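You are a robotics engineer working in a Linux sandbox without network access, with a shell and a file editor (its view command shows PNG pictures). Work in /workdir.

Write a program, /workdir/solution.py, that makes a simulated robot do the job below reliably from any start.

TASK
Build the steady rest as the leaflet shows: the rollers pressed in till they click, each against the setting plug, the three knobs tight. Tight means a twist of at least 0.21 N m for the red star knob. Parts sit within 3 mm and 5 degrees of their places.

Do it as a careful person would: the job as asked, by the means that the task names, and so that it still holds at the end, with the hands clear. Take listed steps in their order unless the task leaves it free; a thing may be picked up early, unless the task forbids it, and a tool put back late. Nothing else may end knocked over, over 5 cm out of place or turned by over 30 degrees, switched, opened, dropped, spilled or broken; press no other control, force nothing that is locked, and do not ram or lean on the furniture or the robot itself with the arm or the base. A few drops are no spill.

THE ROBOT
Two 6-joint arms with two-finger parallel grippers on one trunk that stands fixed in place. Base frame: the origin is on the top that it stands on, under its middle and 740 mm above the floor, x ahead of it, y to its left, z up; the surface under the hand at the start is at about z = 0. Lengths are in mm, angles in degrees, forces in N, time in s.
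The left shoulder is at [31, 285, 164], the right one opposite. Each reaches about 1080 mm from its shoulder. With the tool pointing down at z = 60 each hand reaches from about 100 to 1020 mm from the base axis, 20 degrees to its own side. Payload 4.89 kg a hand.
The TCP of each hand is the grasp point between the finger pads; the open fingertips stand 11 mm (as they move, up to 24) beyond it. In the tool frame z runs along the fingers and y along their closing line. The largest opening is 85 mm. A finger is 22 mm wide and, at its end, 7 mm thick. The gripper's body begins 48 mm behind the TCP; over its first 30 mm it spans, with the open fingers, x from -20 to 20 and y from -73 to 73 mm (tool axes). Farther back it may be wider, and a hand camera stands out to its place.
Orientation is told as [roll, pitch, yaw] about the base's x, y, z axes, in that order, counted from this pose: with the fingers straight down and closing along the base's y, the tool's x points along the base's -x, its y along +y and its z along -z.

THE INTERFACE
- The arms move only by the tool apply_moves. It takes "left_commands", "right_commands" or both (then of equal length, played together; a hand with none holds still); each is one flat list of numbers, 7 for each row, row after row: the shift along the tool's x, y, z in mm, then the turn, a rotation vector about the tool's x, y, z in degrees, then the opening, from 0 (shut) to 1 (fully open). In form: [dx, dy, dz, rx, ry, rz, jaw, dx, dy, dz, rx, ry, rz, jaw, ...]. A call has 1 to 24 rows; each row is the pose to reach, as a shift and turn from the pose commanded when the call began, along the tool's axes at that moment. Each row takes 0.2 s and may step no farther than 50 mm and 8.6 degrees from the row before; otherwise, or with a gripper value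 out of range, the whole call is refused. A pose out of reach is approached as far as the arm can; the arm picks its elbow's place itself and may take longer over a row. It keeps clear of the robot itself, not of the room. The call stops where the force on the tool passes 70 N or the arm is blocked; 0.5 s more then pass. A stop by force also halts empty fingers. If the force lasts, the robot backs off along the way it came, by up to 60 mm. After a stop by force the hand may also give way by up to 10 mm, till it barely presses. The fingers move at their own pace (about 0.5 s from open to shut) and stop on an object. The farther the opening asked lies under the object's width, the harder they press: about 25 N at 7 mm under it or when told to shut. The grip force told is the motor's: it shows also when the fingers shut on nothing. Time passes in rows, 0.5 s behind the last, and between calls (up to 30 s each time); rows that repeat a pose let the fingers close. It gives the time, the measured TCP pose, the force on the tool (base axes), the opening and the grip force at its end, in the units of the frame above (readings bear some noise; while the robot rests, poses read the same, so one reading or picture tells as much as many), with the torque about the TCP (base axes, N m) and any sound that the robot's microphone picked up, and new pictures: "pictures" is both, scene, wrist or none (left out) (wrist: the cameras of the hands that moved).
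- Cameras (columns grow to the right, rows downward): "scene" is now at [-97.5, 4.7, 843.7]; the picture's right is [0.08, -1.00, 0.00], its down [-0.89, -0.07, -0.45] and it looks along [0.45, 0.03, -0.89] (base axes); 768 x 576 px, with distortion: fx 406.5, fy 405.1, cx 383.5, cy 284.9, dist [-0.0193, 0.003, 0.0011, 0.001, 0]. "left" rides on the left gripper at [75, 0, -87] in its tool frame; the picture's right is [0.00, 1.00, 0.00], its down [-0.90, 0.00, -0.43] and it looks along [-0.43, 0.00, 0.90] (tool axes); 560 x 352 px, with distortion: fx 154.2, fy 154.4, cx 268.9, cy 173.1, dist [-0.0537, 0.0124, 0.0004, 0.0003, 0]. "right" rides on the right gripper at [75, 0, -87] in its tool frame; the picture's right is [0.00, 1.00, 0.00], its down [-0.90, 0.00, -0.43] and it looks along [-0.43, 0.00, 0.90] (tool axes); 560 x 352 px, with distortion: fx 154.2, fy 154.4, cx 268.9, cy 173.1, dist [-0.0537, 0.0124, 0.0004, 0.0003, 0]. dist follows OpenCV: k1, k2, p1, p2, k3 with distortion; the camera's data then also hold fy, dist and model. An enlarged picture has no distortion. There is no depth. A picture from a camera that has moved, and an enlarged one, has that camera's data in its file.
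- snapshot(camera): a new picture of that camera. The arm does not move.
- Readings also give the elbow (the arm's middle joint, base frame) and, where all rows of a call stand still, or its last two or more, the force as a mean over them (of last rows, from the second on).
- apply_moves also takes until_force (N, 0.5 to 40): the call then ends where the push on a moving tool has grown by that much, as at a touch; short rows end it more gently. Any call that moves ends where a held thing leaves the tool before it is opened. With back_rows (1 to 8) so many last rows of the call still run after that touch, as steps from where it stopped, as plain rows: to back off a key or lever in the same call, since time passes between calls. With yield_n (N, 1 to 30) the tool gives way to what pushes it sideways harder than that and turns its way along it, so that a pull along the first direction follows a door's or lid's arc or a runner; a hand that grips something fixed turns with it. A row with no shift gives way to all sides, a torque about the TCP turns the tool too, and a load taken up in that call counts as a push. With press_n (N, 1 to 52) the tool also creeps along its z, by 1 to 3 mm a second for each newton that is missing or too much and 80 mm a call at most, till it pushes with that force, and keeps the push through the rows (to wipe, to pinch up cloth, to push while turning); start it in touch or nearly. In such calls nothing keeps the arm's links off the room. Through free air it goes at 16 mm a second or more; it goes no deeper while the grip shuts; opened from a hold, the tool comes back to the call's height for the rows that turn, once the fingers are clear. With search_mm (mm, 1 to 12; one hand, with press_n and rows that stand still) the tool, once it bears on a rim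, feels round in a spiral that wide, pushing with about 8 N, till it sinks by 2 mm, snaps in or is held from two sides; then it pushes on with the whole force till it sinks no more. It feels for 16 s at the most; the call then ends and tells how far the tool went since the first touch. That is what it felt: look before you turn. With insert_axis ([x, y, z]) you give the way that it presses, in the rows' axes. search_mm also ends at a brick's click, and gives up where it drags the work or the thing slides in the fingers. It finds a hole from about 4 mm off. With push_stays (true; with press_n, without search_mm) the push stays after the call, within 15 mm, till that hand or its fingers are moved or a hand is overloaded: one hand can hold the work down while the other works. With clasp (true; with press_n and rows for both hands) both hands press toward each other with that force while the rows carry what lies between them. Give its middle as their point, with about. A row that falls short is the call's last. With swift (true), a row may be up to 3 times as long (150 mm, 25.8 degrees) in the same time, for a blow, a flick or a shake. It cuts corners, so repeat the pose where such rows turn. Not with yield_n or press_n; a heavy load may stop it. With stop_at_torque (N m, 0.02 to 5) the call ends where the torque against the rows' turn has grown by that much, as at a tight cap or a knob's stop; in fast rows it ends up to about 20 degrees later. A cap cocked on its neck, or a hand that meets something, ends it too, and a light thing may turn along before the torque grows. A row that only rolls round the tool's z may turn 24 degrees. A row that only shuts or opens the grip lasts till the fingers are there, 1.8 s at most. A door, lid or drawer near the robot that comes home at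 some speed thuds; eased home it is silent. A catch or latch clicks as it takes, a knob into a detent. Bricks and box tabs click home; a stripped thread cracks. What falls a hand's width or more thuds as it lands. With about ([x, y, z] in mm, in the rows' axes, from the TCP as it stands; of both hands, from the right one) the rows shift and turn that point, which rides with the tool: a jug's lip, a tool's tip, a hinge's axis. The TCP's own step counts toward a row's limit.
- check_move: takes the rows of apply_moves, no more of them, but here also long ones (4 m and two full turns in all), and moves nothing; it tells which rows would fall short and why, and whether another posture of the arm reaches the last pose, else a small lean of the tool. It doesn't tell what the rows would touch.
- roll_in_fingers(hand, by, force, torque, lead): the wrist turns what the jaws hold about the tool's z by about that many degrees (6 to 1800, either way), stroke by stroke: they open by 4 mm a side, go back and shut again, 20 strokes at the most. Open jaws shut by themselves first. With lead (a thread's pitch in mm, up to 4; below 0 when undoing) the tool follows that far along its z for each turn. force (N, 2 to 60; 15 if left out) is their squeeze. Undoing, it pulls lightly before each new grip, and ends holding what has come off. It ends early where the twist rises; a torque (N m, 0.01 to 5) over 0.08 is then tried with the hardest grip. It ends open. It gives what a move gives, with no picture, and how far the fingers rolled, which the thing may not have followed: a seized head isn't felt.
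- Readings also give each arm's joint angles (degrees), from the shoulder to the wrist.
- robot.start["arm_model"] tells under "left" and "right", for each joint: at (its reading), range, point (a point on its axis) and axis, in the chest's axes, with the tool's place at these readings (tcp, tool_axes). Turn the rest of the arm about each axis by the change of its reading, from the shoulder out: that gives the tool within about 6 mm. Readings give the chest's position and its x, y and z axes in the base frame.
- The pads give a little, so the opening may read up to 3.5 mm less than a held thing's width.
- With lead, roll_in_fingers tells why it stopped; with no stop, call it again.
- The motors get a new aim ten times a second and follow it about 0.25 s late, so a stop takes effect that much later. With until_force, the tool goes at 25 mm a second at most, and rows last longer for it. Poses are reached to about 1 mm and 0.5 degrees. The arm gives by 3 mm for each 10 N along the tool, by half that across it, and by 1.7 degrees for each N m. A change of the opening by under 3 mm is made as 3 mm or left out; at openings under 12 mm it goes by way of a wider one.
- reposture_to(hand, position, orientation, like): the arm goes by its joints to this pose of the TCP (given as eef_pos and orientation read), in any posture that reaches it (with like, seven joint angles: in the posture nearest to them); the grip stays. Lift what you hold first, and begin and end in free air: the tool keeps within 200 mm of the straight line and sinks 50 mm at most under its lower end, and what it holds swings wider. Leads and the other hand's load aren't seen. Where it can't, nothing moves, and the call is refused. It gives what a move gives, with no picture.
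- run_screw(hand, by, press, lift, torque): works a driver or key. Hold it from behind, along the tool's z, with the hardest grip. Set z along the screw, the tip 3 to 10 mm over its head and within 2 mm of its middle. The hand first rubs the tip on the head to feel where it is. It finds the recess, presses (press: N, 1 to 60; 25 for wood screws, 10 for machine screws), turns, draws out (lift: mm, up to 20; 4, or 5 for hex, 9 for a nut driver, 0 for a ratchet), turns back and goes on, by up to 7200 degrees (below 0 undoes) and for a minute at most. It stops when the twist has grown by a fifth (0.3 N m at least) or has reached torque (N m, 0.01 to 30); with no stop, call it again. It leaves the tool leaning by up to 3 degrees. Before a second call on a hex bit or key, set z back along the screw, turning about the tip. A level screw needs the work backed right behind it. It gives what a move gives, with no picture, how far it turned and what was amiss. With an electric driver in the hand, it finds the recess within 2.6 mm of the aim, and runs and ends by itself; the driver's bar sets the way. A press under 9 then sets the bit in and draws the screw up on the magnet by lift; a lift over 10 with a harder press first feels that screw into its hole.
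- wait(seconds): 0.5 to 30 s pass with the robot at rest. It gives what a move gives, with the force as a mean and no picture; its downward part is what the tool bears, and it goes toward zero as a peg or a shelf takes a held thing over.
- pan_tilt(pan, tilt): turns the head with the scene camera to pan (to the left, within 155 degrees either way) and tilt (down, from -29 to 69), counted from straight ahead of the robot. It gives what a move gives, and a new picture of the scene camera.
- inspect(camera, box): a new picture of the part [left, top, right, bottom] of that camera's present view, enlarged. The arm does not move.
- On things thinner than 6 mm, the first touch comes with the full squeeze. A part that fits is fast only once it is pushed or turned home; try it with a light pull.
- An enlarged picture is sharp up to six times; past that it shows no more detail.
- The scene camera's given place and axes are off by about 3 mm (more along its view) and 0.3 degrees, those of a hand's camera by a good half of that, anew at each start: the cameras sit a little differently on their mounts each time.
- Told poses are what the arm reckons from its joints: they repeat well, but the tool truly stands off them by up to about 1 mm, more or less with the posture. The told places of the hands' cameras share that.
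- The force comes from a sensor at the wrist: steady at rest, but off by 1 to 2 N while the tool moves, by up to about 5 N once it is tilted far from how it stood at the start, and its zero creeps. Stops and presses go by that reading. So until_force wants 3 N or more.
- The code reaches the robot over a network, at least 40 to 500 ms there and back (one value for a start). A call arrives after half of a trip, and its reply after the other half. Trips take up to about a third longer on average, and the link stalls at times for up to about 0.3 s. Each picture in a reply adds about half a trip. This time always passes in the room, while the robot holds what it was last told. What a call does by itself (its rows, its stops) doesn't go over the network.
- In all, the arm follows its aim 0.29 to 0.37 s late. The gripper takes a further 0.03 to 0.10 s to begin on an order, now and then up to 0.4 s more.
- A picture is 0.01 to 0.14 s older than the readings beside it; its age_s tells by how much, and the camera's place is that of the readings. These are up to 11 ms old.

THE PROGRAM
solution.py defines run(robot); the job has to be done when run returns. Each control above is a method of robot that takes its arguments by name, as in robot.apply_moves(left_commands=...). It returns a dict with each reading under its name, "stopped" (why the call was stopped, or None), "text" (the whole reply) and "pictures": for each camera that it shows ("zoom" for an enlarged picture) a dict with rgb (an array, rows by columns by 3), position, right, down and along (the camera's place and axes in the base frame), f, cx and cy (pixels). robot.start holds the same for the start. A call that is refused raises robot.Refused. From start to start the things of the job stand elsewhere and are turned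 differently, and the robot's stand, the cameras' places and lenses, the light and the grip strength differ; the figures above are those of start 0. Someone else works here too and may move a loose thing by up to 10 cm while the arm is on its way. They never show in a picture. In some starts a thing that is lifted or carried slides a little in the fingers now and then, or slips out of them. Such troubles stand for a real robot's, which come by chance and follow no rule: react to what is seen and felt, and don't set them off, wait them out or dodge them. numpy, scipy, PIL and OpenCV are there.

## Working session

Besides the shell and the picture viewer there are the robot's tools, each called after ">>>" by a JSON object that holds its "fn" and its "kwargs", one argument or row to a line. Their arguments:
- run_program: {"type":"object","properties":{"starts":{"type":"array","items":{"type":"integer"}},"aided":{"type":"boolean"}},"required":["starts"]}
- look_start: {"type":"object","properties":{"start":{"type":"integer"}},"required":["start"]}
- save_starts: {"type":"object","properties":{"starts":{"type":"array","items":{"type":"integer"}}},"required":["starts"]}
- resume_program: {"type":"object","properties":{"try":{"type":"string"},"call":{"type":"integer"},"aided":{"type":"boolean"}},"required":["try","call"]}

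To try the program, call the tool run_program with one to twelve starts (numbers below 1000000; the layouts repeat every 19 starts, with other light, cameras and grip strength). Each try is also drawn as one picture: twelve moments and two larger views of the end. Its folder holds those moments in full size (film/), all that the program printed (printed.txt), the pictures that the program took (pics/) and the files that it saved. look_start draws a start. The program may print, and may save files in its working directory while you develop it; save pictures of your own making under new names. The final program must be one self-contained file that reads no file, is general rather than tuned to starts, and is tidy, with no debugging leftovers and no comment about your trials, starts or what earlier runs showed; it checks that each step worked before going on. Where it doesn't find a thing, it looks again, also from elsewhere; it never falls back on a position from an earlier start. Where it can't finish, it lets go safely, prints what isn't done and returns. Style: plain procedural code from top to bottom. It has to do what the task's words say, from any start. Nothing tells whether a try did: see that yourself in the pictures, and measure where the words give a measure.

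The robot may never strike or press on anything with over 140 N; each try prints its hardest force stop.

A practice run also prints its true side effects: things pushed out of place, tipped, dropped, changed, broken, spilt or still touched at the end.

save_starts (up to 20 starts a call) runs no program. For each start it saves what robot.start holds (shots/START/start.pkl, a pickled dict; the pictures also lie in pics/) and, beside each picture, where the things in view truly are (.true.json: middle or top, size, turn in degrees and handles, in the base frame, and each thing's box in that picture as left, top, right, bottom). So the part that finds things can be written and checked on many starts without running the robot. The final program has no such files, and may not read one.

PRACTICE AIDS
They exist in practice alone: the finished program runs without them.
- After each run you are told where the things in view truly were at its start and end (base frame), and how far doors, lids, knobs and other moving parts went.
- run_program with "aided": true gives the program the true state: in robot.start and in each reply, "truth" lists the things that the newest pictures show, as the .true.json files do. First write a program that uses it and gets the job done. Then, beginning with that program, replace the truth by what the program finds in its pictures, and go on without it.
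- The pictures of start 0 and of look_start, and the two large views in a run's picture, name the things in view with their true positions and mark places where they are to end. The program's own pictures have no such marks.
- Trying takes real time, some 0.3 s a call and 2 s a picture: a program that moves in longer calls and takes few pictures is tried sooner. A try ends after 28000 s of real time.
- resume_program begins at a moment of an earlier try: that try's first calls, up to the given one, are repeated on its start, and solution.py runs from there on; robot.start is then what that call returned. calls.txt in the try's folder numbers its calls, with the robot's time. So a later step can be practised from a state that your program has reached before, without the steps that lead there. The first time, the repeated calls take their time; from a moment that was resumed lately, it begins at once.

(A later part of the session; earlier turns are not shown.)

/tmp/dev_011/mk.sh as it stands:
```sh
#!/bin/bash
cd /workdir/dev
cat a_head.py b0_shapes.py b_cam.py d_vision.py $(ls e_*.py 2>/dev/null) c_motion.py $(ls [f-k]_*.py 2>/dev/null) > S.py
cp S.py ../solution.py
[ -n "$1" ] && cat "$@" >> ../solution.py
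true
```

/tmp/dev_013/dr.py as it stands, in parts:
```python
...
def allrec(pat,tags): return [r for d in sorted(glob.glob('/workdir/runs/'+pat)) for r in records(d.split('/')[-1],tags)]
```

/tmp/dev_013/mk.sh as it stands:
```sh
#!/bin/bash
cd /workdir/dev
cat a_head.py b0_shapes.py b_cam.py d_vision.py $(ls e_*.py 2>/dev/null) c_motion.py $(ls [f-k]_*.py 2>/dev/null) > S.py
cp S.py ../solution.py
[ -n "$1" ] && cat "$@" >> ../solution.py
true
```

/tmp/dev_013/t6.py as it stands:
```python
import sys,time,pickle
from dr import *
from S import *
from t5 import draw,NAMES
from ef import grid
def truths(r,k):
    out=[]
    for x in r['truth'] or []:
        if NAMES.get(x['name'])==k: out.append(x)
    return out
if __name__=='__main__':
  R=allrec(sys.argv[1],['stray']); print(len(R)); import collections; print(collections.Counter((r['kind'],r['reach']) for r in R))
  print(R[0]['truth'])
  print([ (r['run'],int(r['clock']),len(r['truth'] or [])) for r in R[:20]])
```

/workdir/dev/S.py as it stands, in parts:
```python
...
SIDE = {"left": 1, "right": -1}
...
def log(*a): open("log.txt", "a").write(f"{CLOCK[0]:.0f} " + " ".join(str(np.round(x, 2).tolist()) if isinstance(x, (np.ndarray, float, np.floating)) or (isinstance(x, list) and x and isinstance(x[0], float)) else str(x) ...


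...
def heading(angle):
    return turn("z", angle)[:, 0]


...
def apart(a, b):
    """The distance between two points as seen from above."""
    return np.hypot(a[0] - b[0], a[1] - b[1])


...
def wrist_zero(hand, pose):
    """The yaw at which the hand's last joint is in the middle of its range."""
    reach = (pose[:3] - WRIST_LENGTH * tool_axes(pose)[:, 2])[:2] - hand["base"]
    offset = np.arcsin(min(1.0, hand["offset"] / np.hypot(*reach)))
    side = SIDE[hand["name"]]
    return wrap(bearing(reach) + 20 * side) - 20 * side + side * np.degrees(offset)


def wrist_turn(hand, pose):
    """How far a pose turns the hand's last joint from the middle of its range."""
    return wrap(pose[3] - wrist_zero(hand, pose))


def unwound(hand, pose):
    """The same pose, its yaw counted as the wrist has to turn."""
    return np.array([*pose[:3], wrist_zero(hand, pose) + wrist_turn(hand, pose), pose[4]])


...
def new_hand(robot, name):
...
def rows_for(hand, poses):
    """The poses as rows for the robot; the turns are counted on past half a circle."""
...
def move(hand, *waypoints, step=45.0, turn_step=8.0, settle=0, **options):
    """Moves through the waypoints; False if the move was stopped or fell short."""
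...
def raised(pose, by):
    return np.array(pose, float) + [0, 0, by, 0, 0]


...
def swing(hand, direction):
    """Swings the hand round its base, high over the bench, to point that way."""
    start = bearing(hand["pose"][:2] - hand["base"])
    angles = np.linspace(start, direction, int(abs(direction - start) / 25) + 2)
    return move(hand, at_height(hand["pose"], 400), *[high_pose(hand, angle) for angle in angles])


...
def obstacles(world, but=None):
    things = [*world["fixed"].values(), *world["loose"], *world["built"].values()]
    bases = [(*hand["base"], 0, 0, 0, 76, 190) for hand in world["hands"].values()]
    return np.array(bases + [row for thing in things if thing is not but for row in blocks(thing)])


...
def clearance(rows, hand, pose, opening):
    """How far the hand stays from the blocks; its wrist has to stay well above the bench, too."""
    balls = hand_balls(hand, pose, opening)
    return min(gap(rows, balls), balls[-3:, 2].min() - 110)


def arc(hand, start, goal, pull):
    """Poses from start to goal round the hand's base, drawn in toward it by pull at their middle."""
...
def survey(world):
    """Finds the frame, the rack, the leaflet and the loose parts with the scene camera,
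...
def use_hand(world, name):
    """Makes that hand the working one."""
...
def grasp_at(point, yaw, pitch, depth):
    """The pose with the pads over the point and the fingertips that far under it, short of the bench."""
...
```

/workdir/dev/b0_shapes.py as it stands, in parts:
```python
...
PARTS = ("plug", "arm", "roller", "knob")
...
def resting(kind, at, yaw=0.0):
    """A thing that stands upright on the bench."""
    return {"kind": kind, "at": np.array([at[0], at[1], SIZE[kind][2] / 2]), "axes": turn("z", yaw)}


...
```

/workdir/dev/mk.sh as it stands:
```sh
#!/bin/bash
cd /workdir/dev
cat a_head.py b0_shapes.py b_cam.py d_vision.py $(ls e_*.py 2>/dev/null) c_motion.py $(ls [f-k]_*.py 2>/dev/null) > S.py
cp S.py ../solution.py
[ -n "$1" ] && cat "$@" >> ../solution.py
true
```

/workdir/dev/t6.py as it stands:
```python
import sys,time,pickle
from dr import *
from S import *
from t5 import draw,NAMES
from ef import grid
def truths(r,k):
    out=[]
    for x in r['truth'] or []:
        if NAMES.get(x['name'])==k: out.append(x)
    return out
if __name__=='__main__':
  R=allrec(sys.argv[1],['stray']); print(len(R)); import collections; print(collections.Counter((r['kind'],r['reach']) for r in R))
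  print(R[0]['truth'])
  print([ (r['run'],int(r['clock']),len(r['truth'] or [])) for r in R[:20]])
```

```bash
cd /workdir/dev; cat > t10.py <<'E'
from t6 import *
import re
rows=[]
for r in allrec('01[34]_*',['identify']):
    L=[l for l in open(f"../runs/{r['run']}/log.txt") if ' ident ' in l and abs(int(l.split()[0])-r['clock'])<3]
    if not L: continue
    m=re.search(r'(\[.*?\])y.*u([\d.]+) ?([\d.]*)',L[0]); at=np.array(eval(m[1])); u=float(m[2])
    T=[t for t in truths(r,r['kind']) if apart(t['centre'],at)<4 and abs(t['centre'][2]-at[2])<2.5 and (t['tilt']<5 or r['kind']=='plug' and t['tilt']>175)]
    rows.append((r['kind'],bool(T),u,round(float(m[3] or 0),2)))
for k in PARTS:
    print(k,'pos',sorted(x[2] for x in rows if x[0]==k and x[1])[:12],'neg',sorted((x[2],x[3]) for x in rows if x[0]==k and not x[1])[::-1][:8])
print('scale',sorted(x[3] for x in rows if x[0]=='arm' and x[1])[:8])
rows=[]
for r in allrec('014_*',['seat']):
    L=[l for l in open(f"../runs/{r['run']}/log.txt") if '  seat ' in l and abs(int(l.split()[0])-r['clock'])<3]
    m=re.search(r'(\[.*?\])y.*\| dz (\S+) tilt (\S+) u (\S+)',L[0]); k=r['seat']['kind']
    T=[t for t in truths(r,k) if apart(t['centre'],r['seat']['at'])<8 and t['centre'][2]>30]
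    rows.append((k,bool(T),float(m[4]),float(m[2]),float(m[3]),(T[0]['centre'][2],T[0]['tilt']) if T else None,r['run'][9:],int(r['clock'])))
for k in PARTS:
    print(k,'pos',*sorted(x[2:] for x in rows if x[0]==k and x[1])[:5],'\n   tilt',*sorted((x[2:] for x in rows if x[0]==k and x[1]),key=lambda x:-x[2])[:4],'\n   neg',*sorted(x[2:5] for x in rows if x[0]==k and not x[1])[::-1][:4])
E
python t10.py
cat > x_probe.py <<'E'


def run(robot):
    world = {"robot": robot, "hands": {name: new_hand(robot, name) for name in SIDE}, "hand": None,
             "fixed": {}, "loose": [], "built": {}, "clicked": set(), "failed": [], "first look": None, "last place": []}
    for name, hand in world["hands"].items():
        swing(hand, 140 * SIDE[name])
    survey(world)
    part = resting("arm", (171, 352), 62)
    world["loose"] = [p for p in world["loose"] if apart(p["at"], part["at"]) > 20]
    rows = obstacles(world)
    for name in SIDE:
        hand = use_hand(world, name)
        hand["opening"] = 32.0
        move(hand, np.array([330, 250, 250, wrist_zero(hand, np.array([330, 250, 250, 0, 0])), 0]))
        for yaw in (62, 242):
            for share in (-0.38, 0, 0.38):
                for pitch in (-55, -40, -25, 0, 25, 40, 55):
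                    pose = unwound(hand, grasp_at(part["at"] + share * 88 * heading(62), yaw, pitch, 7))
                    text = robot.check_move(**rows_for(hand, arc(hand, hand["pose"], raised(pose, 100), 0) + [pose]))["text"]
                    log(name, yaw, share, pitch, "wound %.0f base %.0f other %.0f" % (wrist_turn(hand, pose), clearance(rows[:2], hand, pose, 32), clearance(rows[2:], hand, pose, 32)),
                        text[text.find("row"):][:70] if "fall short" in text else "OK")
E
./mk.sh x_probe.py
```

```text
plug pos [0.5, 0.53, 0.53, 0.55, 0.57, 0.58, 0.58, 0.58, 0.58, 0.6, 0.62, 0.62] neg [(0.6, 0.0), (0.57, 0.0), (0.55, 0.0), (0.21, 0.0), (0.17, 0.0), (0.16, 0.0), (0.16, 0.0), (0.16, 0.0)]
arm pos [0.5, 0.69, 0.71, 0.72, 0.72, 0.73, 0.75, 0.76, 0.77, 0.78, 0.78, 0.78] neg [(0.92, 0.44), (0.9, 0.55), (0.9, 0.51), (0.88, 0.62), (0.88, 0.47), (0.88, 0.45), (0.88, 0.0), (0.87, 0.51)]
roller pos [0.6, 0.62, 0.62, 0.63, 0.63, 0.64, 0.64, 0.65, 0.65, 0.65, 0.65, 0.66] neg [(0.89, 0.0), (0.88, 0.0), (0.73, 0.0), (0.71, 0.0), (0.7, 0.0), (0.7, 0.0), (0.68, 0.0), (0.64, 0.0)]
knob pos [0.65, 0.71, 0.72, 0.73, 0.73, 0.73, 0.74, 0.75, 0.75, 0.76, 0.76, 0.76] neg [(0.33, 0.0), (0.31, 0.0), (0.31, 0.0), (0.3, 0.0), (0.3, 0.0), (0.3, 0.0), (0.3, 0.0), (0.29, 0.0)]
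scale [0.26, 0.26, 0.27, 0.28, 0.28, 0.28, 0.29, 0.3]
plug pos (0.64, 0.4, 0.27, (44.0, 0), '15', 221) (0.64, 0.42, 0.37, (44.0, 0), '11', 102) (0.65, 0.23, 0.22, (44.0, 0), '16', 88) (0.67, 0.07, 0.3, (44.0, 0), '1', 109) (0.68, 0.23, 0.25, (44.0, 180), '13', 299) 
   tilt (0.69, 0.28, 0.38, (44.0, 0), '7', 211) (0.64, 0.42, 0.37, (44.0, 0), '11', 102) (0.68, 0.39, 0.32, (44.0, 0), '8', 303) (0.69, 0.06, 0.31, (44.0, 0), '5', 242) 
   neg (0.69, 0.32, 0.4) (0.69, -0.02, 0.15) (0.16, -1.24, 0.29) (0.15, 0.94, 1.24)
arm pos (0.73, -1.63, 1.03, (39.0, 0), '1', 338) (0.75, 0.14, 0.53, (39.0, 0), '11', 158) (0.76, -0.75, 1.25, (39.0, 0), '0', 214) (0.81, -0.33, 0.12, (39.0, 0), '13', 347) (0.82, -0.84, 0.36, (39.0, 0), '5', 391) 
   tilt (0.76, -0.75, 1.25, (39.0, 0), '0', 214) (0.73, -1.63, 1.03, (39.0, 0), '1', 338) (0.92, -0.27, 0.64, (39.0, 0), '7', 318) (0.9, -0.74, 0.62, (39.0, 0), '11', 362) 
   neg (0.93, -0.95, 0.24) (0.92, -0.66, 0.56) (0.87, -0.51, 0.47) (0.86, -0.74, 0.13)
roller pos (0.52, 0.25, 0.53, (47.0, 0), '8', 2200) (0.58, 0.25, 0.56, (47.0, 0), '11', 666) (0.59, 0.32, 0.35, (47.0, 0), '0', 523) (0.6, 0.29, 0.28, (47.0, 0), '8', 1178) (0.6, 0.81, 1.0, (48.0, 0), '7', 1181) 
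   tilt (0.6, 0.81, 1.0, (48.0, 0), '7', 1181) (0.62, 1.22, 0.97, (48.0, 0), '13', 1158) (0.6, 1.29, 0.77, (48.0, 0), '13', 1067) (0.68, 0.61, 0.66, (47.0, 0), '0', 570) 
   neg (0.71, 0.27, 0.28) (0.7, 0.52, 0.65) (0.69, 1.13, 0.2) (0.66, 0.36, 0.47)
knob pos (0.62, 6.3, 0.53, (65.0, 0), '4', 2244) (0.65, -0.15, 0.38, (58.0, 0), '4', 2404) (0.71, -0.41, 0.43, (58.0, 0), '14', 1493) (0.71, 6.14, 0.57, (65.0, 0), '1', 1235) (0.71, 6.25, 0.25, (65.0, 0), '8', 2637) 
   tilt (0.71, 6.14, 0.57, (65.0, 0), '1', 1235) (0.8, -0.14, 0.55, (58.0, 0), '16', 1593) (0.78, -0.11, 0.54, (58.0, 0), '8', 2561) (0.62, 6.3, 0.53, (65.0, 0), '4', 2244) 
   neg (0.22, 0.6, 1.21) (0.21, 0.38, 0.61) (0.21, 0.18, 0.61) (0.21, -0.05, 0.18)
```

>>> {"fn": "run_program", "kwargs": {
  "starts": [15],
  "aided": true
}}

```text
start 15: the program ran to its end; ended at 115 s after 121 calls; force stops 0; side effects: none; picture: runs/015_start15/film.png
truly, at the start (base frame, mm): setting plug middle [290.0, 12.0, 26.0], turned -42.0 degrees; slotted arm middle [174.0, 189.0, 7.0], turned -64.0 degrees; slotted arm middle [466.0, 384.0, 7.0], turned -53.0 degrees; bronze roller middle [507.0, -68.0, 12.0], turned 171.0 degrees; red star knob middle [384.0, -16.0, 12.0], turned -69.0 degrees; bronze roller middle [409.0, -81.0, 11.0], turned -90.0 degrees; red star knob middle [188.0, 1.0, 12.0], turned 105.0 degrees; bronze roller middle [441.0, -231.0, 12.0], turned 112.0 degrees; red star knob middle [326.0, -77.0, 12.0], turned -85.0 degrees; leaflet middle [668.0, 150.0, 133.0], turned -90.0 degrees; brass clamp collar middle [380.0, -510.0, 7.0], turned -90.0 degrees; centre cone middle [280.0, -510.0, 20.0], turned -90.0 degrees
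truly, at the end (base frame, mm): setting plug middle [290.0, 12.0, 26.0], turned -42.0 degrees; slotted arm middle [170.0, 352.0, 7.0], turned 62.0 degrees; slotted arm middle [174.0, 189.0, 7.0], turned -64.0 degrees; slotted arm middle [466.0, 384.0, 7.0], turned -53.0 degrees; bronze roller middle [507.0, -68.0, 12.0], turned 171.0 degrees; red star knob middle [384.0, -16.0, 12.0], turned -69.0 degrees; bronze roller middle [409.0, -81.0, 11.0], turned -90.0 degrees; red star knob middle [188.0, 1.0, 12.0], turned 105.0 degrees; bronze roller middle [441.0, -231.0, 12.0], turned 112.0 degrees; red star knob middle [326.0, -77.0, 12.0], turned -85.0 degrees; leaflet middle [668.0, 150.0, 133.0], turned -90.0 degrees
```

```bash
cd /workdir/runs; grep -E "^[0-9]+ (left|right)" 015_start15/log.txt | sed "s/the arm would meet the robot's body/BODY/; s/joint 3 at its end (1 is at the shoulder)/J3/; s/; short.*//; s/^[0-9]* //" | cut -c1-90 | awk '/OK/ || !/base -/'
```

```text
left 62 -0.38 -55 wound 124 base 33 other 20 OK
left 62 0 55 wound -1 base 2 other 51 row 3, 4, 5 (row 3: BODY
left 62 0.38 25 wound -2 base 2 other 70 row 5, 6 (row 5: BODY
left 62 0.38 40 wound -1 base 14 other 70 row 4, 5, 6 (row 4: BODY
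left 62 0.38 55 wound -1 base 24 other 51 row 4, 5, 6 (row 4: BODY
left 242 -0.38 55 wound -56 base 33 other 25 OK
left 242 0 -55 wound 179 base 2 other 51 row 6, 7, 8 (row 6: joint 6 at its end (1 is at t
left 242 0.38 -55 wound 179 base 24 other 51 row 7, 8 (row 7: BODY
left 242 0.38 -40 wound 179 base 14 other 70 row 7, 8 (row 7: BODY
left 242 0.38 -25 wound 178 base 2 other 70 row 7, 8 (row 7: BODY
right 62 -0.38 -40 wound -13 base 25 other 32 row 5 (row 5: BODY
right 62 -0.38 -25 wound -12 base 12 other 47 row 5 (row 5: BODY
right 62 0 -40 wound -13 base 2 other 18 row 5 (row 5: BODY
right 62 0 55 wound -8 base 2 other 51 row 3, 4, 5 (row 3: J3
right 62 0.38 25 wound -8 base 2 other 70 row 4, 5 (row 4: J3
right 62 0.38 40 wound -8 base 14 other 70 row 3, 4, 5 (row 3: J3
right 62 0.38 55 wound -8 base 24 other 51 row 3, 4, 5 (row 3: J3
right 242 -0.38 25 wound 168 base 9 other 47 row 7 (row 7: BODY
right 242 -0.38 40 wound 167 base 21 other 36 row 7 (row 7: BODY
right 242 0 -55 wound 172 base 2 other 51 row 5, 6, 7 (row 5: J3
right 242 0 40 wound 167 base 2 other 37 row 7 (row 7: BODY
right 242 0.38 -55 wound 172 base 24 other 51 row 5, 6, 7 (row 5: J3
right 242 0.38 -40 wound 172 base 14 other 70 row 6, 7 (row 6: J3
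right 242 0.38 -25 wound 172 base 2 other 70 row 6, 7 (row 6: J3
```

```bash
cd /workdir/dev && ./mk.sh && wc -l *.py | tail -40 && cat a_head.py b0_shapes.py b_cam.py
```

```text
  1581 S.py
    59 a_head.py
   149 b0_shapes.py
    53 b_cam.py
   146 c_motion.py
   125 d_vision.py
    17 dr.py
   164 e_spot.py
    14 ed.py
    64 ef.py
   110 f_route.py
   207 g_look.py
   218 h_handle.py
   350 i_build.py
    40 lib0.py
    20 lib1.py
    29 lint.py
   108 loc.py
    11 m1.py
    20 m2.py
    23 m3.py
     9 m4.py
    25 m5.py
    31 off.py
    12 pk.py
    30 t.py
    28 t1.py
    20 t10.py
    10 t2.py
    32 t3.py
    14 t4.py
    28 t5.py
    14 t6.py
    14 t7.py
    43 t8.py
    10 t9.py
    43 x_drop.py
    22 x_probe.py
  3893 total
"""Builds the steady rest: the setting plug, three slotted arms, three rollers, three knobs.

Lengths are in mm, angles in degrees. One hand works at a time; the other is swung back.
A hand's pose is [x, y, z, yaw, pitch]: pitch leans the hand about the fingers' closing line,
the camera's side going up when it is positive. A thing is a dict of its kind, its middle
("at") and its axes, with z up as it sits in the finished rest.
"""
import cv2
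import numpy as np
from scipy.spatial.transform import Rotation

DOWN = np.diag([-1.0, 1.0, -1.0])
UP = np.array([0.0, 0.0, 1.0])
SIDE = {"left": 1, "right": -1}
OTHER = {"left": "right", "right": "left"}
WRIST_LENGTH = 240.0   # from the TCP back to the wrist's middle joint
FINGER_LENGTH = 23.0   # how far the fingertips stand beyond the TCP when they hold a part
LEAN = 55.0            # the pitch at which a part is taken that has to be stood up
WORK_RADIUS = 590.0    # things farther from the frame belong to other jobs
BENCH_DEPTH = 400.0    # the hands go no farther behind the frame, for the wall at the back of the bench
TIGHT = 0.3            # N m, with a margin over the 0.21 that a knob needs
ATTEMPTS = 7           # for each step
CLOCK = [0.0, 0]  # DBG
def rec(tag, pictures, **k): __import__("pickle").dump(dict(k, tag=tag, clock=CLOCK[0], pictures=[{a: b for a, b in p.items() if a != "rgb"} for p in pictures]), open("rec.pkl", "ab"))  # DBG
def TRUTH(world): return world["robot"].wait(seconds=0.5).get("truth") if "truth" in world["robot"].start else None  # DBG
def show(t): return f"{t['kind']}{np.round(t['at'], 1).tolist()}y{bearing(t['axes'][:, 0]):.1f}t{tilt(t):.1f}s{t.get('score', 0):.2f}u{t.get('support', 0):.2f}"  # DBG
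def log(*a): open("log.txt", "a").write(f"{CLOCK[0]:.0f} " + " ".join(str(np.round(x, 2).tolist()) if isinstance(x, (np.ndarray, float, np.floating)) or (isinstance(x, list) and x and isinstance(x[0], float)) else str(x) for x in a) + "\n")  # DBG


class Setback(Exception):
    """A step didn't work out; it is tried again after a fresh look round."""


def require(condition, trouble):
    if not condition:
        raise Setback(trouble)


def turn(axes, angles):
    return Rotation.from_euler(axes, angles, degrees=True).as_matrix()


def heading(angle):
    return turn("z", angle)[:, 0]


def bearing(vector):
    return np.degrees(np.arctan2(vector[1], vector[0]))


def wrap(angle, period=360):
    return (angle + period / 2) % period - period / 2


def apart(a, b):
    """The distance between two points as seen from above."""
    return np.hypot(a[0] - b[0], a[1] - b[1])


# ---------------------------------------------------------------- the things' shapes

STATIONS = (60, 180, 300)   # directions of the studs, from the frame's foot block
STUD_RADIUS = 80.0
RING_TOP = 32.0
SOCKET_FLOOR = 18.0
RACK_FLOOR = 4.0
HOLE = np.array([-35.8, 0.0, 7.0])   # the mouth of an arm's hole, in the arm's axes
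ROLLER_RADIUS = 26.0   # from the plug's axis to that of a roller which touches it
TOUCHING = 0.25        # the widest gap that a picture can't tell from a touch
SIZE = {"plug": (30, 30, 52), "arm": (88, 22, 14), "roller": (22, 22, 24), "knob": (30, 30, 24),
        "frame": (240, 230, 64), "rack": (40, 146, 15), "leaflet": (0, 420, 0)}
PITCH = 1.25           # of the studs' thread
PARTS = ("plug", "arm", "roller", "knob")
GRIP_POINT = {"plug": (0, 0, 0), "arm": (-18, 0, 0), "roller": (0, 0, 6), "knob": (0, 0, 5)}
BULK = {"plug": (0, 0, 0), "arm": (0, 0, 0), "roller": (0, 0, 6), "knob": (0, 0, 4)}   # the middle of a part's body
OVERHANG = {"roller": (0, 11), "knob": (-3, 14)}   # level and radius of the face that hides a pin or hub from above
SCALE_SHOWS = 0.08
GRIP_DEPTH = {"plug": -4, "arm": 5, "roller": 1, "knob": 6}   # of the fingertips under an upright part's grip point


def ring(radius, z, count, x=0.0, y=0.0):
    """Edge points: each row holds a point and the edge's direction there."""
    angle = np.linspace(0, 2 * np.pi, count, endpoint=False)
    points = np.c_[x + radius * np.cos(angle), y + radius * np.sin(angle), np.full(count, z)]
    along = np.roll(points, -1, 0) - np.roll(points, 1, 0)
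    return np.c_[points, along / np.linalg.norm(along, axis=1)[:, None]]


def line(start, end, count):
    along = np.subtract(end, start)
    points = start + np.outer((np.arange(count) + 0.5) / count, along)
    return np.c_[points, np.tile(along / np.linalg.norm(along), (count, 1))]


def oblong(back, front, half, z, lengthwise, crosswise):
    return np.vstack([line((back, y, z), (front, y, z), lengthwise) for y in (-half, half)]
                     + [line((x, -half, z), (x, half, z), crosswise) for x in (back, front)])


def placed(edges, axes, at=0.0):
    return np.c_[edges[:, :3] @ axes.T + at, edges[:, 3:] @ axes.T]


def star(radius, z):
    return ring(radius * (1 + 0.12 * np.cos(np.arange(70) * np.pi / 7)), z, 70)


def near_side(edges, sight):
    """The part of a ring that faces the camera."""
    return edges[edges[:, 4] * sight[0] - edges[:, 3] * sight[1] > 0.15]


def outline(thing, eye):
    """The edges of an upright thing that show from a camera's place, in the thing's own axes."""
    kind, sight = thing["kind"], (eye - thing["at"]) @ thing["axes"]
    sight = sight / np.linalg.norm(sight)
    if kind == "plug":
        edges = [ring(13.5, 26, 60), ring(15, 24.5, 60)]
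    elif kind == "arm":
        edges = [oblong(-44, 44, 11, 7, 30, 10), oblong(4.2, 23.7, 4.46, 7, 10, 5), ring(4.3, 7, 24, x=HOLE[0])]
    elif kind == "roller":
        edges = [ring(10.2, 12, 48), ring(11, 11.2, 32), ring(5, 12.3, 32), near_side(ring(11, 0.8, 32), sight)]
    elif kind == "knob":
        edges = [star(13.85, 12), star(15.17, 10.4), near_side(star(15.17, -2.6), sight)]
    elif kind == "rack":
        edges = [placed(oblong(-73, 73, 19.5, 7.5, 40, 10), turn("z", 90))]
        edges += [ring(4.4, 7.5, 12, y=y) for y in (-49, 0, 49)]
    elif kind == "leaflet":
        edges = [line((0, -210, 0), (0, 210, 0), 80)] + [line((0, y, 0), (50, y, 100), 20) for y in (-210, 210)]
    else:
        station = [ring(2.95, 21.1, 16, x=STUD_RADIUS)]
        station += [line((62, y, 6.7), (100, y, 6.7), 15) for y in (-17.8, -12.4, 12.4, 17.8)]
        edges = [ring(59.9, 0, 90), ring(102.4, 0, 150)[15:136], ring(43.2, 0, 60), ring(16.3, 0, 30)]
        edges += [placed(np.vstack(station), turn("z", angle)) for angle in STATIONS]
    return np.vstack(edges)


def prism(contour, low, high, sharp=False):
    """The edge points of a prism along z. Each row also holds the normals of the two faces that
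    meet there, and whether the edge is sharp: a smooth one shows only where it bounds the view."""
    out, ones = np.cross(contour[:, 3:], UP), np.ones((len(contour), 1))
    rows = [np.c_[placed(contour, np.eye(3), z * UP), out, ones * side * UP, ones]
            for z, side in ((low, -1), (high, 1))]
    before, between = np.roll(out, 1, 0), (contour[:, :3] + np.roll(contour[:, :3], 1, 0)) / 2
    if sharp:
        between = out * (out * contour[:, :3]).sum(1)[:, None]
        between = between + np.roll(between, 1, 0)
    for z in np.linspace(low, high, int((high - low) / 5) + 3)[1:-1]:
        rows.append(np.c_[between + z * UP, ones * UP, out, before, ones * sharp][(out * before).sum(1) < 0.999])
    return np.vstack(rows)


def on_face(edges):
    """Edges drawn on a part's top or bottom face, in the rows of prism."""
    normals = np.sign(edges[:, 2:3]) * UP
    return np.c_[edges, normals, normals, np.ones(len(edges))]


def solid(kind):
    """All the edges of a part, for any view of it."""
    if kind == "plug":
        return prism(ring(15, 0, 24), -25, 25)
    if kind == "roller":
        return np.vstack([prism(ring(11, 0, 20), 0.4, 11.6), prism(ring(4, 0, 8), -11.6, -2), on_face(ring(5, 12, 10))])
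    if kind == "knob":
        return np.vstack([prism(star(15.17, 0)[::2], -2.6, 11.2), prism(ring(8, 0, 14), -11.7, -3.1),
                          on_face(ring(3.6, -12, 8))])
    half = np.vstack([line((-44, -11, 0), (44, -11, 0), 15), line((44, -11, 0), (44, 11, 0), 4)])
    holes = [edges for z in (-7, 7) for edges in (oblong(4.2, 23.7, 4.46, z, 4, 2), ring(4.3, z, 8, x=HOLE[0]))]
    return np.vstack([prism(np.vstack([half, -half]), -7, 7, sharp=True), on_face(np.vstack(holes))])


def resting(kind, at, yaw=0.0):
    """A thing that stands upright on the bench."""
    return {"kind": kind, "at": np.array([at[0], at[1], SIZE[kind][2] / 2]), "axes": turn("z", yaw)}


def spun(part):
    """The part in all the ways, in steps, that it may be turned about its axis."""
    yaws = {"arm": range(0, 360, 4), "knob": range(-36, 36, 6)}.get(part["kind"], [0])
    return [dict(part, axes=part["axes"] @ turn("z", yaw)) for yaw in yaws]


def tilt(thing):
    slope = np.degrees(np.arccos(np.clip(thing["axes"][2, 2], -1, 1)))
    return min(slope, 180 - slope) if thing["kind"] == "plug" else slope


def extent(part, direction):
    """How wide a part is in a direction."""
    local, size = np.abs(direction @ part["axes"]), SIZE[part["kind"]]
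    return local @ size if part["kind"] == "arm" else np.hypot(*local[:2]) * size[0] + local[2] * size[2]


def lies_low(part):
    """Whether a part rests on the bench or in the rack, and not on something higher."""
    return part["at"][2] < extent(part, UP) / 2 + 7


def point_of(thing, local):
    return thing["at"] + thing["axes"] @ local


def shifted(thing, change, axes):
    rotation = Rotation.from_rotvec(axes @ change[3:6], degrees=True).as_matrix()
    return dict(thing, at=thing["at"] + axes @ change[:3], axes=rotation @ thing["axes"])


# ---------------------------------------------------------------- cameras

def view_axes(picture):
    return np.array([picture["right"], picture["down"], picture["along"]], float)


def project(picture, points):
    local = (np.atleast_2d(points) - picture["position"]) @ view_axes(picture).T
    depth = np.maximum(local[:, 2], 1.0)
    x, y = local[:, 0] / depth, local[:, 1] / depth
    if picture.get("dist") is not None:
        k1, k2, p1, p2, k3 = picture["dist"]
        r2 = np.minimum(x * x + y * y, 6.0)
        radial = 1 + r2 * (k1 + r2 * (k2 + r2 * k3))
        x, y = (x * radial + 2 * p1 * x * y + p2 * (r2 + 2 * x * x),
                y * radial + p1 * (r2 + 2 * y * y) + 2 * p2 * x * y)
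    return np.c_[picture["cx"] + picture["f"] * x, picture["cy"] + picture.get("fy", picture["f"]) * y]


def enlarge(robot, camera, view, points):
    """An enlarged picture that holds these points, as far as the camera's view does."""
    height, width = view["rgb"].shape[:2]
    pixels = project(view, points)
    low, high = pixels.min(0), pixels.max(0)
    scale = np.clip(max((high - low) / [width, height]), 1 / 6, 0.9)
    half = scale * np.array([width, height]) / 2
    middle = np.clip((low + high) / 2, half, [width, height] - half)
    box = [int(value) for value in (*(middle - half), *(middle + half))]
    CLOCK[1] += 1  # DBG
    return dict(robot.inspect(camera=camera, box=box)["pictures"]["zoom"], id=CLOCK[1] - 1)  # DBG
    return robot.inspect(camera=camera, box=box)["pictures"]["zoom"]


def square(centre, half, z):
    return np.array([[centre[0] + a * half, centre[1] + b * half, z] for a in (-1, 1) for b in (-1, 1)])


def remount(picture, hand, mount):
    """The picture with its camera shifted and turned on the hand by the mount's errors."""
    axes = view_axes(picture)
    tool = axes.T @ hand["eye_axes"]
    axes = axes @ Rotation.from_rotvec(tool @ mount[3:], degrees=True).as_matrix().T
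    return dict(picture, position=picture["position"] + tool @ mount[:3],
                right=axes[0], down=axes[1], along=axes[2])


def hand_picture(hand, centre, radius):
    """An enlarged picture of a ball of that radius, from the hand's camera."""
    axes = hand["eye_axes"] @ hand["axes"].T
    view = dict(hand["lens"], position=hand["at"] + hand["axes"] @ hand["eye"],
                right=axes[0], down=axes[1], along=axes[2])
    corners = centre + radius * np.vstack([axes[:2], -axes[:2]])
    return remount(enlarge(hand["robot"], hand["name"], view, corners), hand, hand["mount"])
```

```bash
cd /workdir/dev && cat d_vision.py e_spot.py
```

```text
# ---------------------------------------------------------------- finding things in pictures

def smoothed(picture, blur):
    return cv2.GaussianBlur(picture["rgb"].astype(np.float32), (0, 0), blur)


def top_view(pictures, corner, shape, cell):
    """A level patch, as one camera's pictures show it: rows run along x, columns along y."""
    points = corner + cell * np.c_[np.indices(shape).reshape(2, -1).T, np.zeros(shape[0] * shape[1])]
    view = np.zeros((*shape, 3), np.float32)
    for picture in pictures:
        pixels = project(picture, points).reshape(*shape, 2).astype(np.float32)
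        footprint = cell * picture["f"] / np.linalg.norm(points.mean(0) - picture["position"])
        image = smoothed(picture, max(0.5, 0.4 * footprint))
        inside = ((pixels > 0) & (pixels < np.array(image.shape[1::-1]) - 1)).all(2)
        view[inside] = cv2.remap(image, pixels[..., 0], pixels[..., 1], cv2.INTER_LINEAR)[inside]
    return view


def edge_field(view, faint=0.12):
    """Each edge's direction as a doubled angle, its length near 1 for any clear edge."""
    gx, gy = np.gradient(np.sqrt(view + 10), axis=(0, 1))
    field = np.dstack([(gx * gx - gy * gy).sum(2), 2 * (gx * gy).sum(2)])
    field /= (gx * gx + gy * gy).sum(2)[..., None] + faint
    return cv2.GaussianBlur(field.astype(np.float32), (0, 0), 0.8)


def match(pictures, guesses, reach, cell, count=1):
    """Slides the guesses over a view from above, up to reach in x and y. The best places, best first."""
    eye = pictures[0]["position"]
    shown = [placed(outline(guess, eye), guess["axes"], guess["at"]) for guess in guesses]
    centre = np.array([*guesses[0]["at"][:2], np.median(shown[0][:, 2])])
    flat = []
    for edges in shown:
        ends = np.array([edges[:, :3], edges[:, :3] + 0.1 * edges[:, 3:]]) - eye
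        flat.append((eye - centre + ends * (centre[2] - eye[2]) / ends[..., 2:])[..., :2] / cell)
    margin = int(max(np.abs(ends).max() for ends in flat)) + 2
    half = (np.ones(2) * reach / cell).astype(int)
    corner = centre - cell * np.array([*(half + margin), 0])
    field = edge_field(top_view(pictures, corner, 2 * (half + margin) + 1, cell))
    best, which = np.full(2 * half + 1, -1.0), np.zeros(2 * half + 1, int)
    for index, (points, ahead) in enumerate(flat):
        angle = 2 * np.arctan2(*(ahead - points).T[::-1])
        kernel = np.zeros((2 * margin + 1, 2 * margin + 1, 2), np.float32)
        np.add.at(kernel, tuple(np.round(points + margin).astype(int).T), -np.c_[np.cos(angle), np.sin(angle)])
        score = cv2.matchTemplate(field, kernel / len(points), cv2.TM_CCORR)
        which[score > best] = index
        best = np.maximum(best, score)
    found = []
    for _ in range(count):
        peak = np.unravel_index(best.argmax(), best.shape)
        guess = guesses[which[peak]]
        scale = (np.median(shown[which[peak]][:, 2]) - eye[2]) / (centre[2] - eye[2])
        found.append(dict(guess, at=guess["at"] + scale * cell * np.array([*(peak - half), 0]), score=best[peak]))
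        cv2.circle(best, (int(peak[1]), int(peak[0])), int(30 / cell), -1, -1)
    return found


def nearest_edges(image, pixels, along, span):
    """How far across each point the likeliest edge lies, and how clear it is, from 0 to 1."""
    across = np.c_[-along[:, 1], along[:, 0]]
    steps = np.arange(-span - 1, span + 1.01, 0.5)
    profile = 0
    for offset in (-2, 0, 2):
        grid = ((pixels + offset * along)[:, None] + steps[:, None] * across[:, None]).astype(np.float32)
        profile += cv2.remap(image, grid[..., 0], grid[..., 1], cv2.INTER_LINEAR) / 3
    slope = np.linalg.norm(profile[:, 2:] - profile[:, :-2], axis=2)
    before, middle, after, steps = slope[:, :-2], slope[:, 1:-1], slope[:, 2:], steps[2:-2]
    appeal = ((middle >= before) & (middle > after)) * np.sqrt(middle) * np.exp(-(steps / span) ** 2 * 1.4)
    pick = np.arange(len(pixels)), appeal.argmax(1)
    bend = np.minimum(before[pick] - 2 * middle[pick] + after[pick], -1e-6)
    offset = steps[pick[1]] + np.clip(0.25 * (before[pick] - after[pick]) / bend, -0.5, 0.5)
    inside = ((pixels > span + 3) & (pixels < np.array(image.shape[1::-1]) - span - 4)).all(1)
    return np.c_[across, offset, inside * (appeal[pick] > 0) * middle[pick] ** 2 / (middle[pick] ** 2 + 20)]


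def fit_edges(pictures, model, spread, spans):
    """Fits the values for which model(values), a camera and its edges for each picture, lies on the
    pictures' edges. The values start at 0, give or take spread. Also tells what share of the edges is there."""
    images = [smoothed(picture, 0.7) for picture in pictures]
    values = np.zeros(len(spread))
    free = np.diag(spread)[np.array(spread) > 0]
    for span in spans:
        weights = np.linalg.lstsq(free.T, values, rcond=None)[0]
        pixels, found = [], []
        for image, (camera, edges) in zip(images, model(values)):
            pixels.append(project(camera, edges[:, :3]))
            along = project(camera, edges[:, :3] + 0.1 * edges[:, 3:]) - pixels[-1]
            found.append(nearest_edges(image, pixels[-1], along / np.linalg.norm(along, axis=1)[:, None], span))
        across, offset, clear = np.split(np.vstack(found), [2, 3], axis=1)
        offset, clear = offset.ravel(), clear.ravel()
        nudged = [np.vstack([project(camera, edges[:, :3]) for camera, edges in model(values + 0.01 * way)])
                  for way in free]
        slopes = ((np.array(nudged) - np.vstack(pixels)) * across).sum(2).T / 0.01
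        step = np.zeros(len(free))
        for share in (0.6, 0.6, 0.25, 0.25, 0.25, 0.25, 0.25):
            scale = max(0.4, share * span)
            trust = clear / (1 + ((offset - slopes @ step) / scale) ** 2) ** 2 / (2 * scale) ** 2
            step = np.linalg.solve(slopes.T @ (slopes * trust[:, None]) + np.eye(len(free)),
                                   slopes.T @ (trust * offset) - weights)
        values = values + step @ free
    return values, np.mean(clear * (np.abs(offset - slopes @ step) < 1))


def steadied(pictures, values):
    """The pictures with their cameras shifted across the view, by two values each."""
    return [dict(picture, position=picture["position"] + shift @ view_axes(picture)[:2])
            for picture, shift in zip(pictures, values.reshape(-1, 2))]


def refine(pictures, thing, spread, axes=np.eye(3), spans=(10, 6, 4, 3, 2, 2)):
    """The thing as it fits the pictures best; spread tells how far it may shift along and turn about the axes.
    Views from different places are allowed to disagree by the noise in the arm's readings."""
    outlines = [outline(thing, picture["position"]) for picture in pictures]
    noise = 0.4 if any(apart(picture["position"], pictures[0]["position"]) > 5 for picture in pictures) else 0.0

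    def model(values):
        moved = shifted(thing, values, axes)
        return [(picture, placed(edges, moved["axes"], moved["at"]))
                for picture, edges in zip(steadied(pictures, values[6:]), outlines)]

    values, support = fit_edges(pictures, model, spread + [noise] * 2 * len(pictures), spans)
    return dict(shifted(thing, values, axes), support=support)


def colour_masks(view):
    """Where a view has the colour of the bench's mat, and of each kind of part."""
    red, green, blue = np.moveaxis(np.log(view + 8), -1, 0)
    steel = (np.ptp([red, green, blue], axis=0) < 0.2) & (2 * green - red - blue < 0.14) & (green > 4.1)
    return {"mat": (2 * green - red - blue > 0.14) & (green > red) & (green > blue - 0.05),
            "knob": (red - green > 0.55) & (red - blue > 0.55),
            "roller": (green - blue > 0.33) & (red - green > -0.03) & (red - green < 0.5),
            "plug": steel, "arm": steel}


def colour_share(pictures, name, at, inner, outer):
    """How much of a level ring round a point has that colour."""
    cell = outer / 20
    view = top_view(pictures, at - [outer, outer, 0], (41, 41), cell)
    radius = cell * np.hypot(*(np.indices((41, 41)) - 20))
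    return colour_masks(view)[name][(radius >= inner) & (radius <= outer)].mean()


def patches(pictures, centre, reach, pick):
    """The areas and places of the patches that pick marks in a view from above."""
    half = (np.ones(2) * reach).astype(int)
    corner = np.array([*(centre[:2] - half), 20.0])
    mask = pick(top_view(pictures, corner, 2 * half + 1, 1.0)).astype(np.uint8)
    _, _, stats, middles = cv2.connectedComponentsWithStats(cv2.morphologyEx(mask, cv2.MORPH_CLOSE, np.ones((5, 5))))
    return list(zip(stats[1:, 4], corner[:2] + middles[1:, ::-1]))


def spot(pictures, kind, centre, reach):
    """Rough places of the parts of a kind that lie on the mat."""
    if kind == "arm":
        found = match(pictures, spun(resting(kind, centre)), reach, 1.2, 5)
        return [part for part in found if part["score"] > 0.52]
    if kind == "plug":
        found = [part for part in match(pictures, spun(resting(kind, centre)), reach, 1.2, 20)
                 if part["score"] > 0.5 and colour_share(pictures, kind, part["at"] + 26 * UP, 0, 11) > 0.7]
    else:
        spots = patches(pictures, centre, reach, lambda view: colour_masks(view)[kind])
        found = [resting(kind, place) for area, place in spots if 0.2 < area / SIZE[kind][0] ** 2 < 2.5]
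    return [part for part in found if colour_share(pictures, "mat", part["at"] + 10 * UP, 20, 36) > 0.2]


def sample(image, pixels):
    return cv2.remap(image, pixels.astype(np.float32), None, cv2.INTER_LINEAR)


def unexplained(picture, known):
    """A mask of the picture that leaves out the known things."""
    free = np.ones(picture["rgb"].shape[:2], np.float32)
    for thing in known:
        edges = solid(thing["kind"]) if thing["kind"] in PARTS else outline(thing, picture["position"])
        points = placed(edges[:, :6], thing["axes"], thing["at"])[:, :3]
        if ((points - picture["position"]) @ picture["along"]).min() > 20:
            cv2.fillConvexPoly(free, cv2.convexHull(project(picture, points).astype(np.int32)), 0)
    return cv2.erode(free, np.ones((5, 5)))


def changed_spots(before, now, known, centre, reach):
    """Places where the same views now show something new that isn't a known thing, the largest first."""
    marked = []
    for old, new in zip(before, now):
        change = np.log(smoothed(new, 1.0) + 8) - np.log(smoothed(old, 1.0) + 8)
        change = np.abs(change - np.median(change, axis=(0, 1))).max(2) > 0.15
        change = change * ~colour_masks(smoothed(new, 1.0))["mat"] * unexplained(new, known)
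        marked.append(dict(new, rgb=np.dstack([change] * 3)))
    spots = patches(marked, centre, reach, lambda view: view[..., 0] > 0.5)
    return [place for area, place in sorted(spots, key=lambda patch: -patch[0]) if area > 70]


def likeness(picture, mask, field, kind, at, axes, margin):
    """For many poses of a part at once: how well an enlarged picture's edges, and its colour inside
    and outside the part's bounds, agree with them."""
    edges = solid(kind).astype(np.float32)
    points, normals = edges[:, :3], edges[:, 6:9] + edges[:, 9:12]
    spin = (view_axes(picture) @ axes).transpose(0, 2, 1).astype(np.float32)
    place = ((at - picture["position"]) @ view_axes(picture).T).astype(np.float32)[:, None]
    sight = -(spin @ place.transpose(0, 2, 1))[..., 0]
    first, second = sight @ edges[:, 6:9].T > 0, sight @ edges[:, 9:12].T > 0
    shown = (first != second) | (first & (edges[:, 12] > 0))
    if kind in OVERHANG:
        level, radius = OVERHANG[kind]
        rise = (level - points[:, 2]) / np.maximum(sight[:, 2:], 1e-3)
        shown &= (rise <= 0) | (np.hypot(*(points[:, i] + rise * sight[:, i:i + 1] for i in (0, 1))) > radius)
    outward = np.float32(margin) * normals / np.linalg.norm(normals, axis=1)[:, None]
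    local = [(points + shift) @ spin + place for shift in (0, edges[:, 3:6], -outward, outward)]
    pixels, ahead, inside, outside = (spots[..., :2] * (np.float32(picture["f"]) / spots[..., 2:])
                                      + np.float32([picture["cx"], picture["cy"]]) for spots in local)
    u, v = np.moveaxis(ahead - pixels, -1, 0)
    length, found = np.hypot(u, v) + 1e-6, sample(field, pixels)
    sharpness = (found[..., 0] * (u * u - v * v) - found[..., 1] * 2 * u * v) / length
    bounds = length * shown * (first != second) * ((points[:, 2] > 0) | (kind != "roller"))
    contrast = sample(mask, inside) - 0.5 * sample(mask, outside)
    return 0.65 * (sharpness * shown).sum(1) / (length * shown).sum(1) + 0.35 * (contrast * bounds).sum(1) / bounds.sum(1)


def scale_marks(pictures, arm):
    """How clearly the pictures show the scale on the arm's top face."""
    grid = np.mgrid[-24:0:0.3, -8.5:-5.4, 7:8][..., 0].T
    ripples = [0.0]
    for picture in pictures:
        if (picture["position"] - arm["at"]) @ arm["axes"][:, 2] > 30:
            pixels = project(picture, grid.reshape(-1, 3) @ arm["axes"].T + arm["at"]).reshape(*grid.shape[:2], 2)
            shade = np.log(sample(picture["rgb"].astype(np.float32), pixels).mean((0, 2)) + 8)
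            ripples.append(np.abs(np.fft.rfft(np.diff(shade))[9:12]).max() / len(shade) * 5)
    return max(ripples)


def ground(fixed, points):
    """The height under each point that a loose part can't be below: the bench, the frame or the leaflet."""
    x, y = np.moveaxis((points - fixed["frame"]["at"]) @ fixed["frame"]["axes"][:, :2], -1, 0)
    radius = np.hypot(x, y)
    level = np.where((np.abs(x - 10) < 116) & (np.abs(y) < 111), 10.0, 0.0)
    level[(np.abs(radius - 81) < 18) | (np.abs(radius - 30) < 10)] = RING_TOP
    if "leaflet" in fixed:
        x, y = np.moveaxis((points - fixed["leaflet"]["at"]) @ fixed["leaflet"]["axes"][:, :2], -1, 0)
        level[(x > 8) & (np.abs(y) < 205)] = 200.0
    return level


def locate(pictures, kind, centre, reach, fixed, known):
    """The pose, any way up and at any height, in which a part near the centre best explains the pictures.
    Many poses are drawn where the colour fits; the better ones are jolted, less and less, and the best is kept."""
    random, total, corners = np.random.default_rng(0), 1500, solid(kind)[::2, :3]
    fields = []
    for picture in pictures:
        image, free = smoothed(picture, 1.0), unexplained(picture, known)
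        fields.append((colour_masks(image)[kind] * free, edge_field(image, 0.04) * free[..., None]))
    scale = pictures[0]["f"] / np.linalg.norm(centre - pictures[0]["position"])
    at = np.c_[centre[:2] + random.uniform(-reach, reach, (90000, 2)), random.uniform(6, 85, 90000)]
    filled = np.prod([sample(cv2.GaussianBlur(mask, (0, 0), 4 * scale), project(picture, at).reshape(300, 300, 2)) + 0.02
                      for picture, (mask, _) in zip(pictures, fields)], axis=0, dtype=float).ravel() ** 1.5
    filled *= at[:, 2] > ground(fixed, at) + 5
    at = random.choice(at, 6 * total, p=filled / filled.sum())
    angles = random.uniform(0, 360, at.shape)
    if kind in ("arm", "plug"):
        angles[:, :2] = random.choice([0, 90], (len(at), 2), p=[0.75, 0.25]) + random.normal(0, 12, (len(at), 2))
    axes = turn("xyz", angles)

    def rate(views, margin):
        points = at[:, None] + corners @ axes.transpose(0, 2, 1)
        sunk = np.maximum(0, (ground(fixed, points) - points[..., 2]).max(1) - margin)
        return np.mean([likeness(*view, kind, at, axes, margin) for view in views], axis=0) - sunk / 40

    for count, step in zip(np.geomspace(total / 3, 4, 22).astype(int), np.geomspace(6, 0.4, 22)):
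        blur = 0.4 * step * scale
        views = [(picture, cv2.GaussianBlur(mask, (0, 0), blur), cv2.GaussianBlur(field, (0, 0), blur) * (1 + blur) ** 0.6)
                 for picture, (mask, field) in zip(pictures, fields)]
        best = np.repeat(np.argsort(-rate(views, 1.2 + 0.6 * step))[:count], total // count)
        jolted = (np.diff(best, prepend=-1) == 0)[:, None]
        jolt = jolted * random.normal(0, step, (len(best), 6)) * random.uniform(0, 1.5, (len(best), 1))
        flips = turn("xy", 180 * jolted * (random.random((len(best), 2)) < 0.06))
        middle = at[best] + axes[best] @ BULK[kind] + jolt[:, :3]
        axes = axes[best] @ Rotation.from_rotvec(jolt[:, 3:] * 2 / np.array(SIZE[kind])[[1, 0, 0]]).as_matrix() @ flips
        at = middle - axes @ BULK[kind]
        score = rate(views, 1.2 + 0.6 * step)
        pick = score.reshape(count, -1).argmax(1) + np.arange(0, len(best), total // count)
        at, axes = at[pick], axes[pick]
    best = score[pick].argmax()
    part = {"kind": kind, "at": at[best], "axes": axes[best], "score": score[pick][best]}
    down, up = sorted([part, dict(part, axes=part["axes"] @ turn("x", 180))], key=lambda way: way["axes"][2, 2])
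    if kind == "arm":
        return up if scale_marks(pictures, up) > scale_marks(pictures, down) + SCALE_SHOWS * up["axes"][2, 2] else down
    return up if kind == "plug" else part
```

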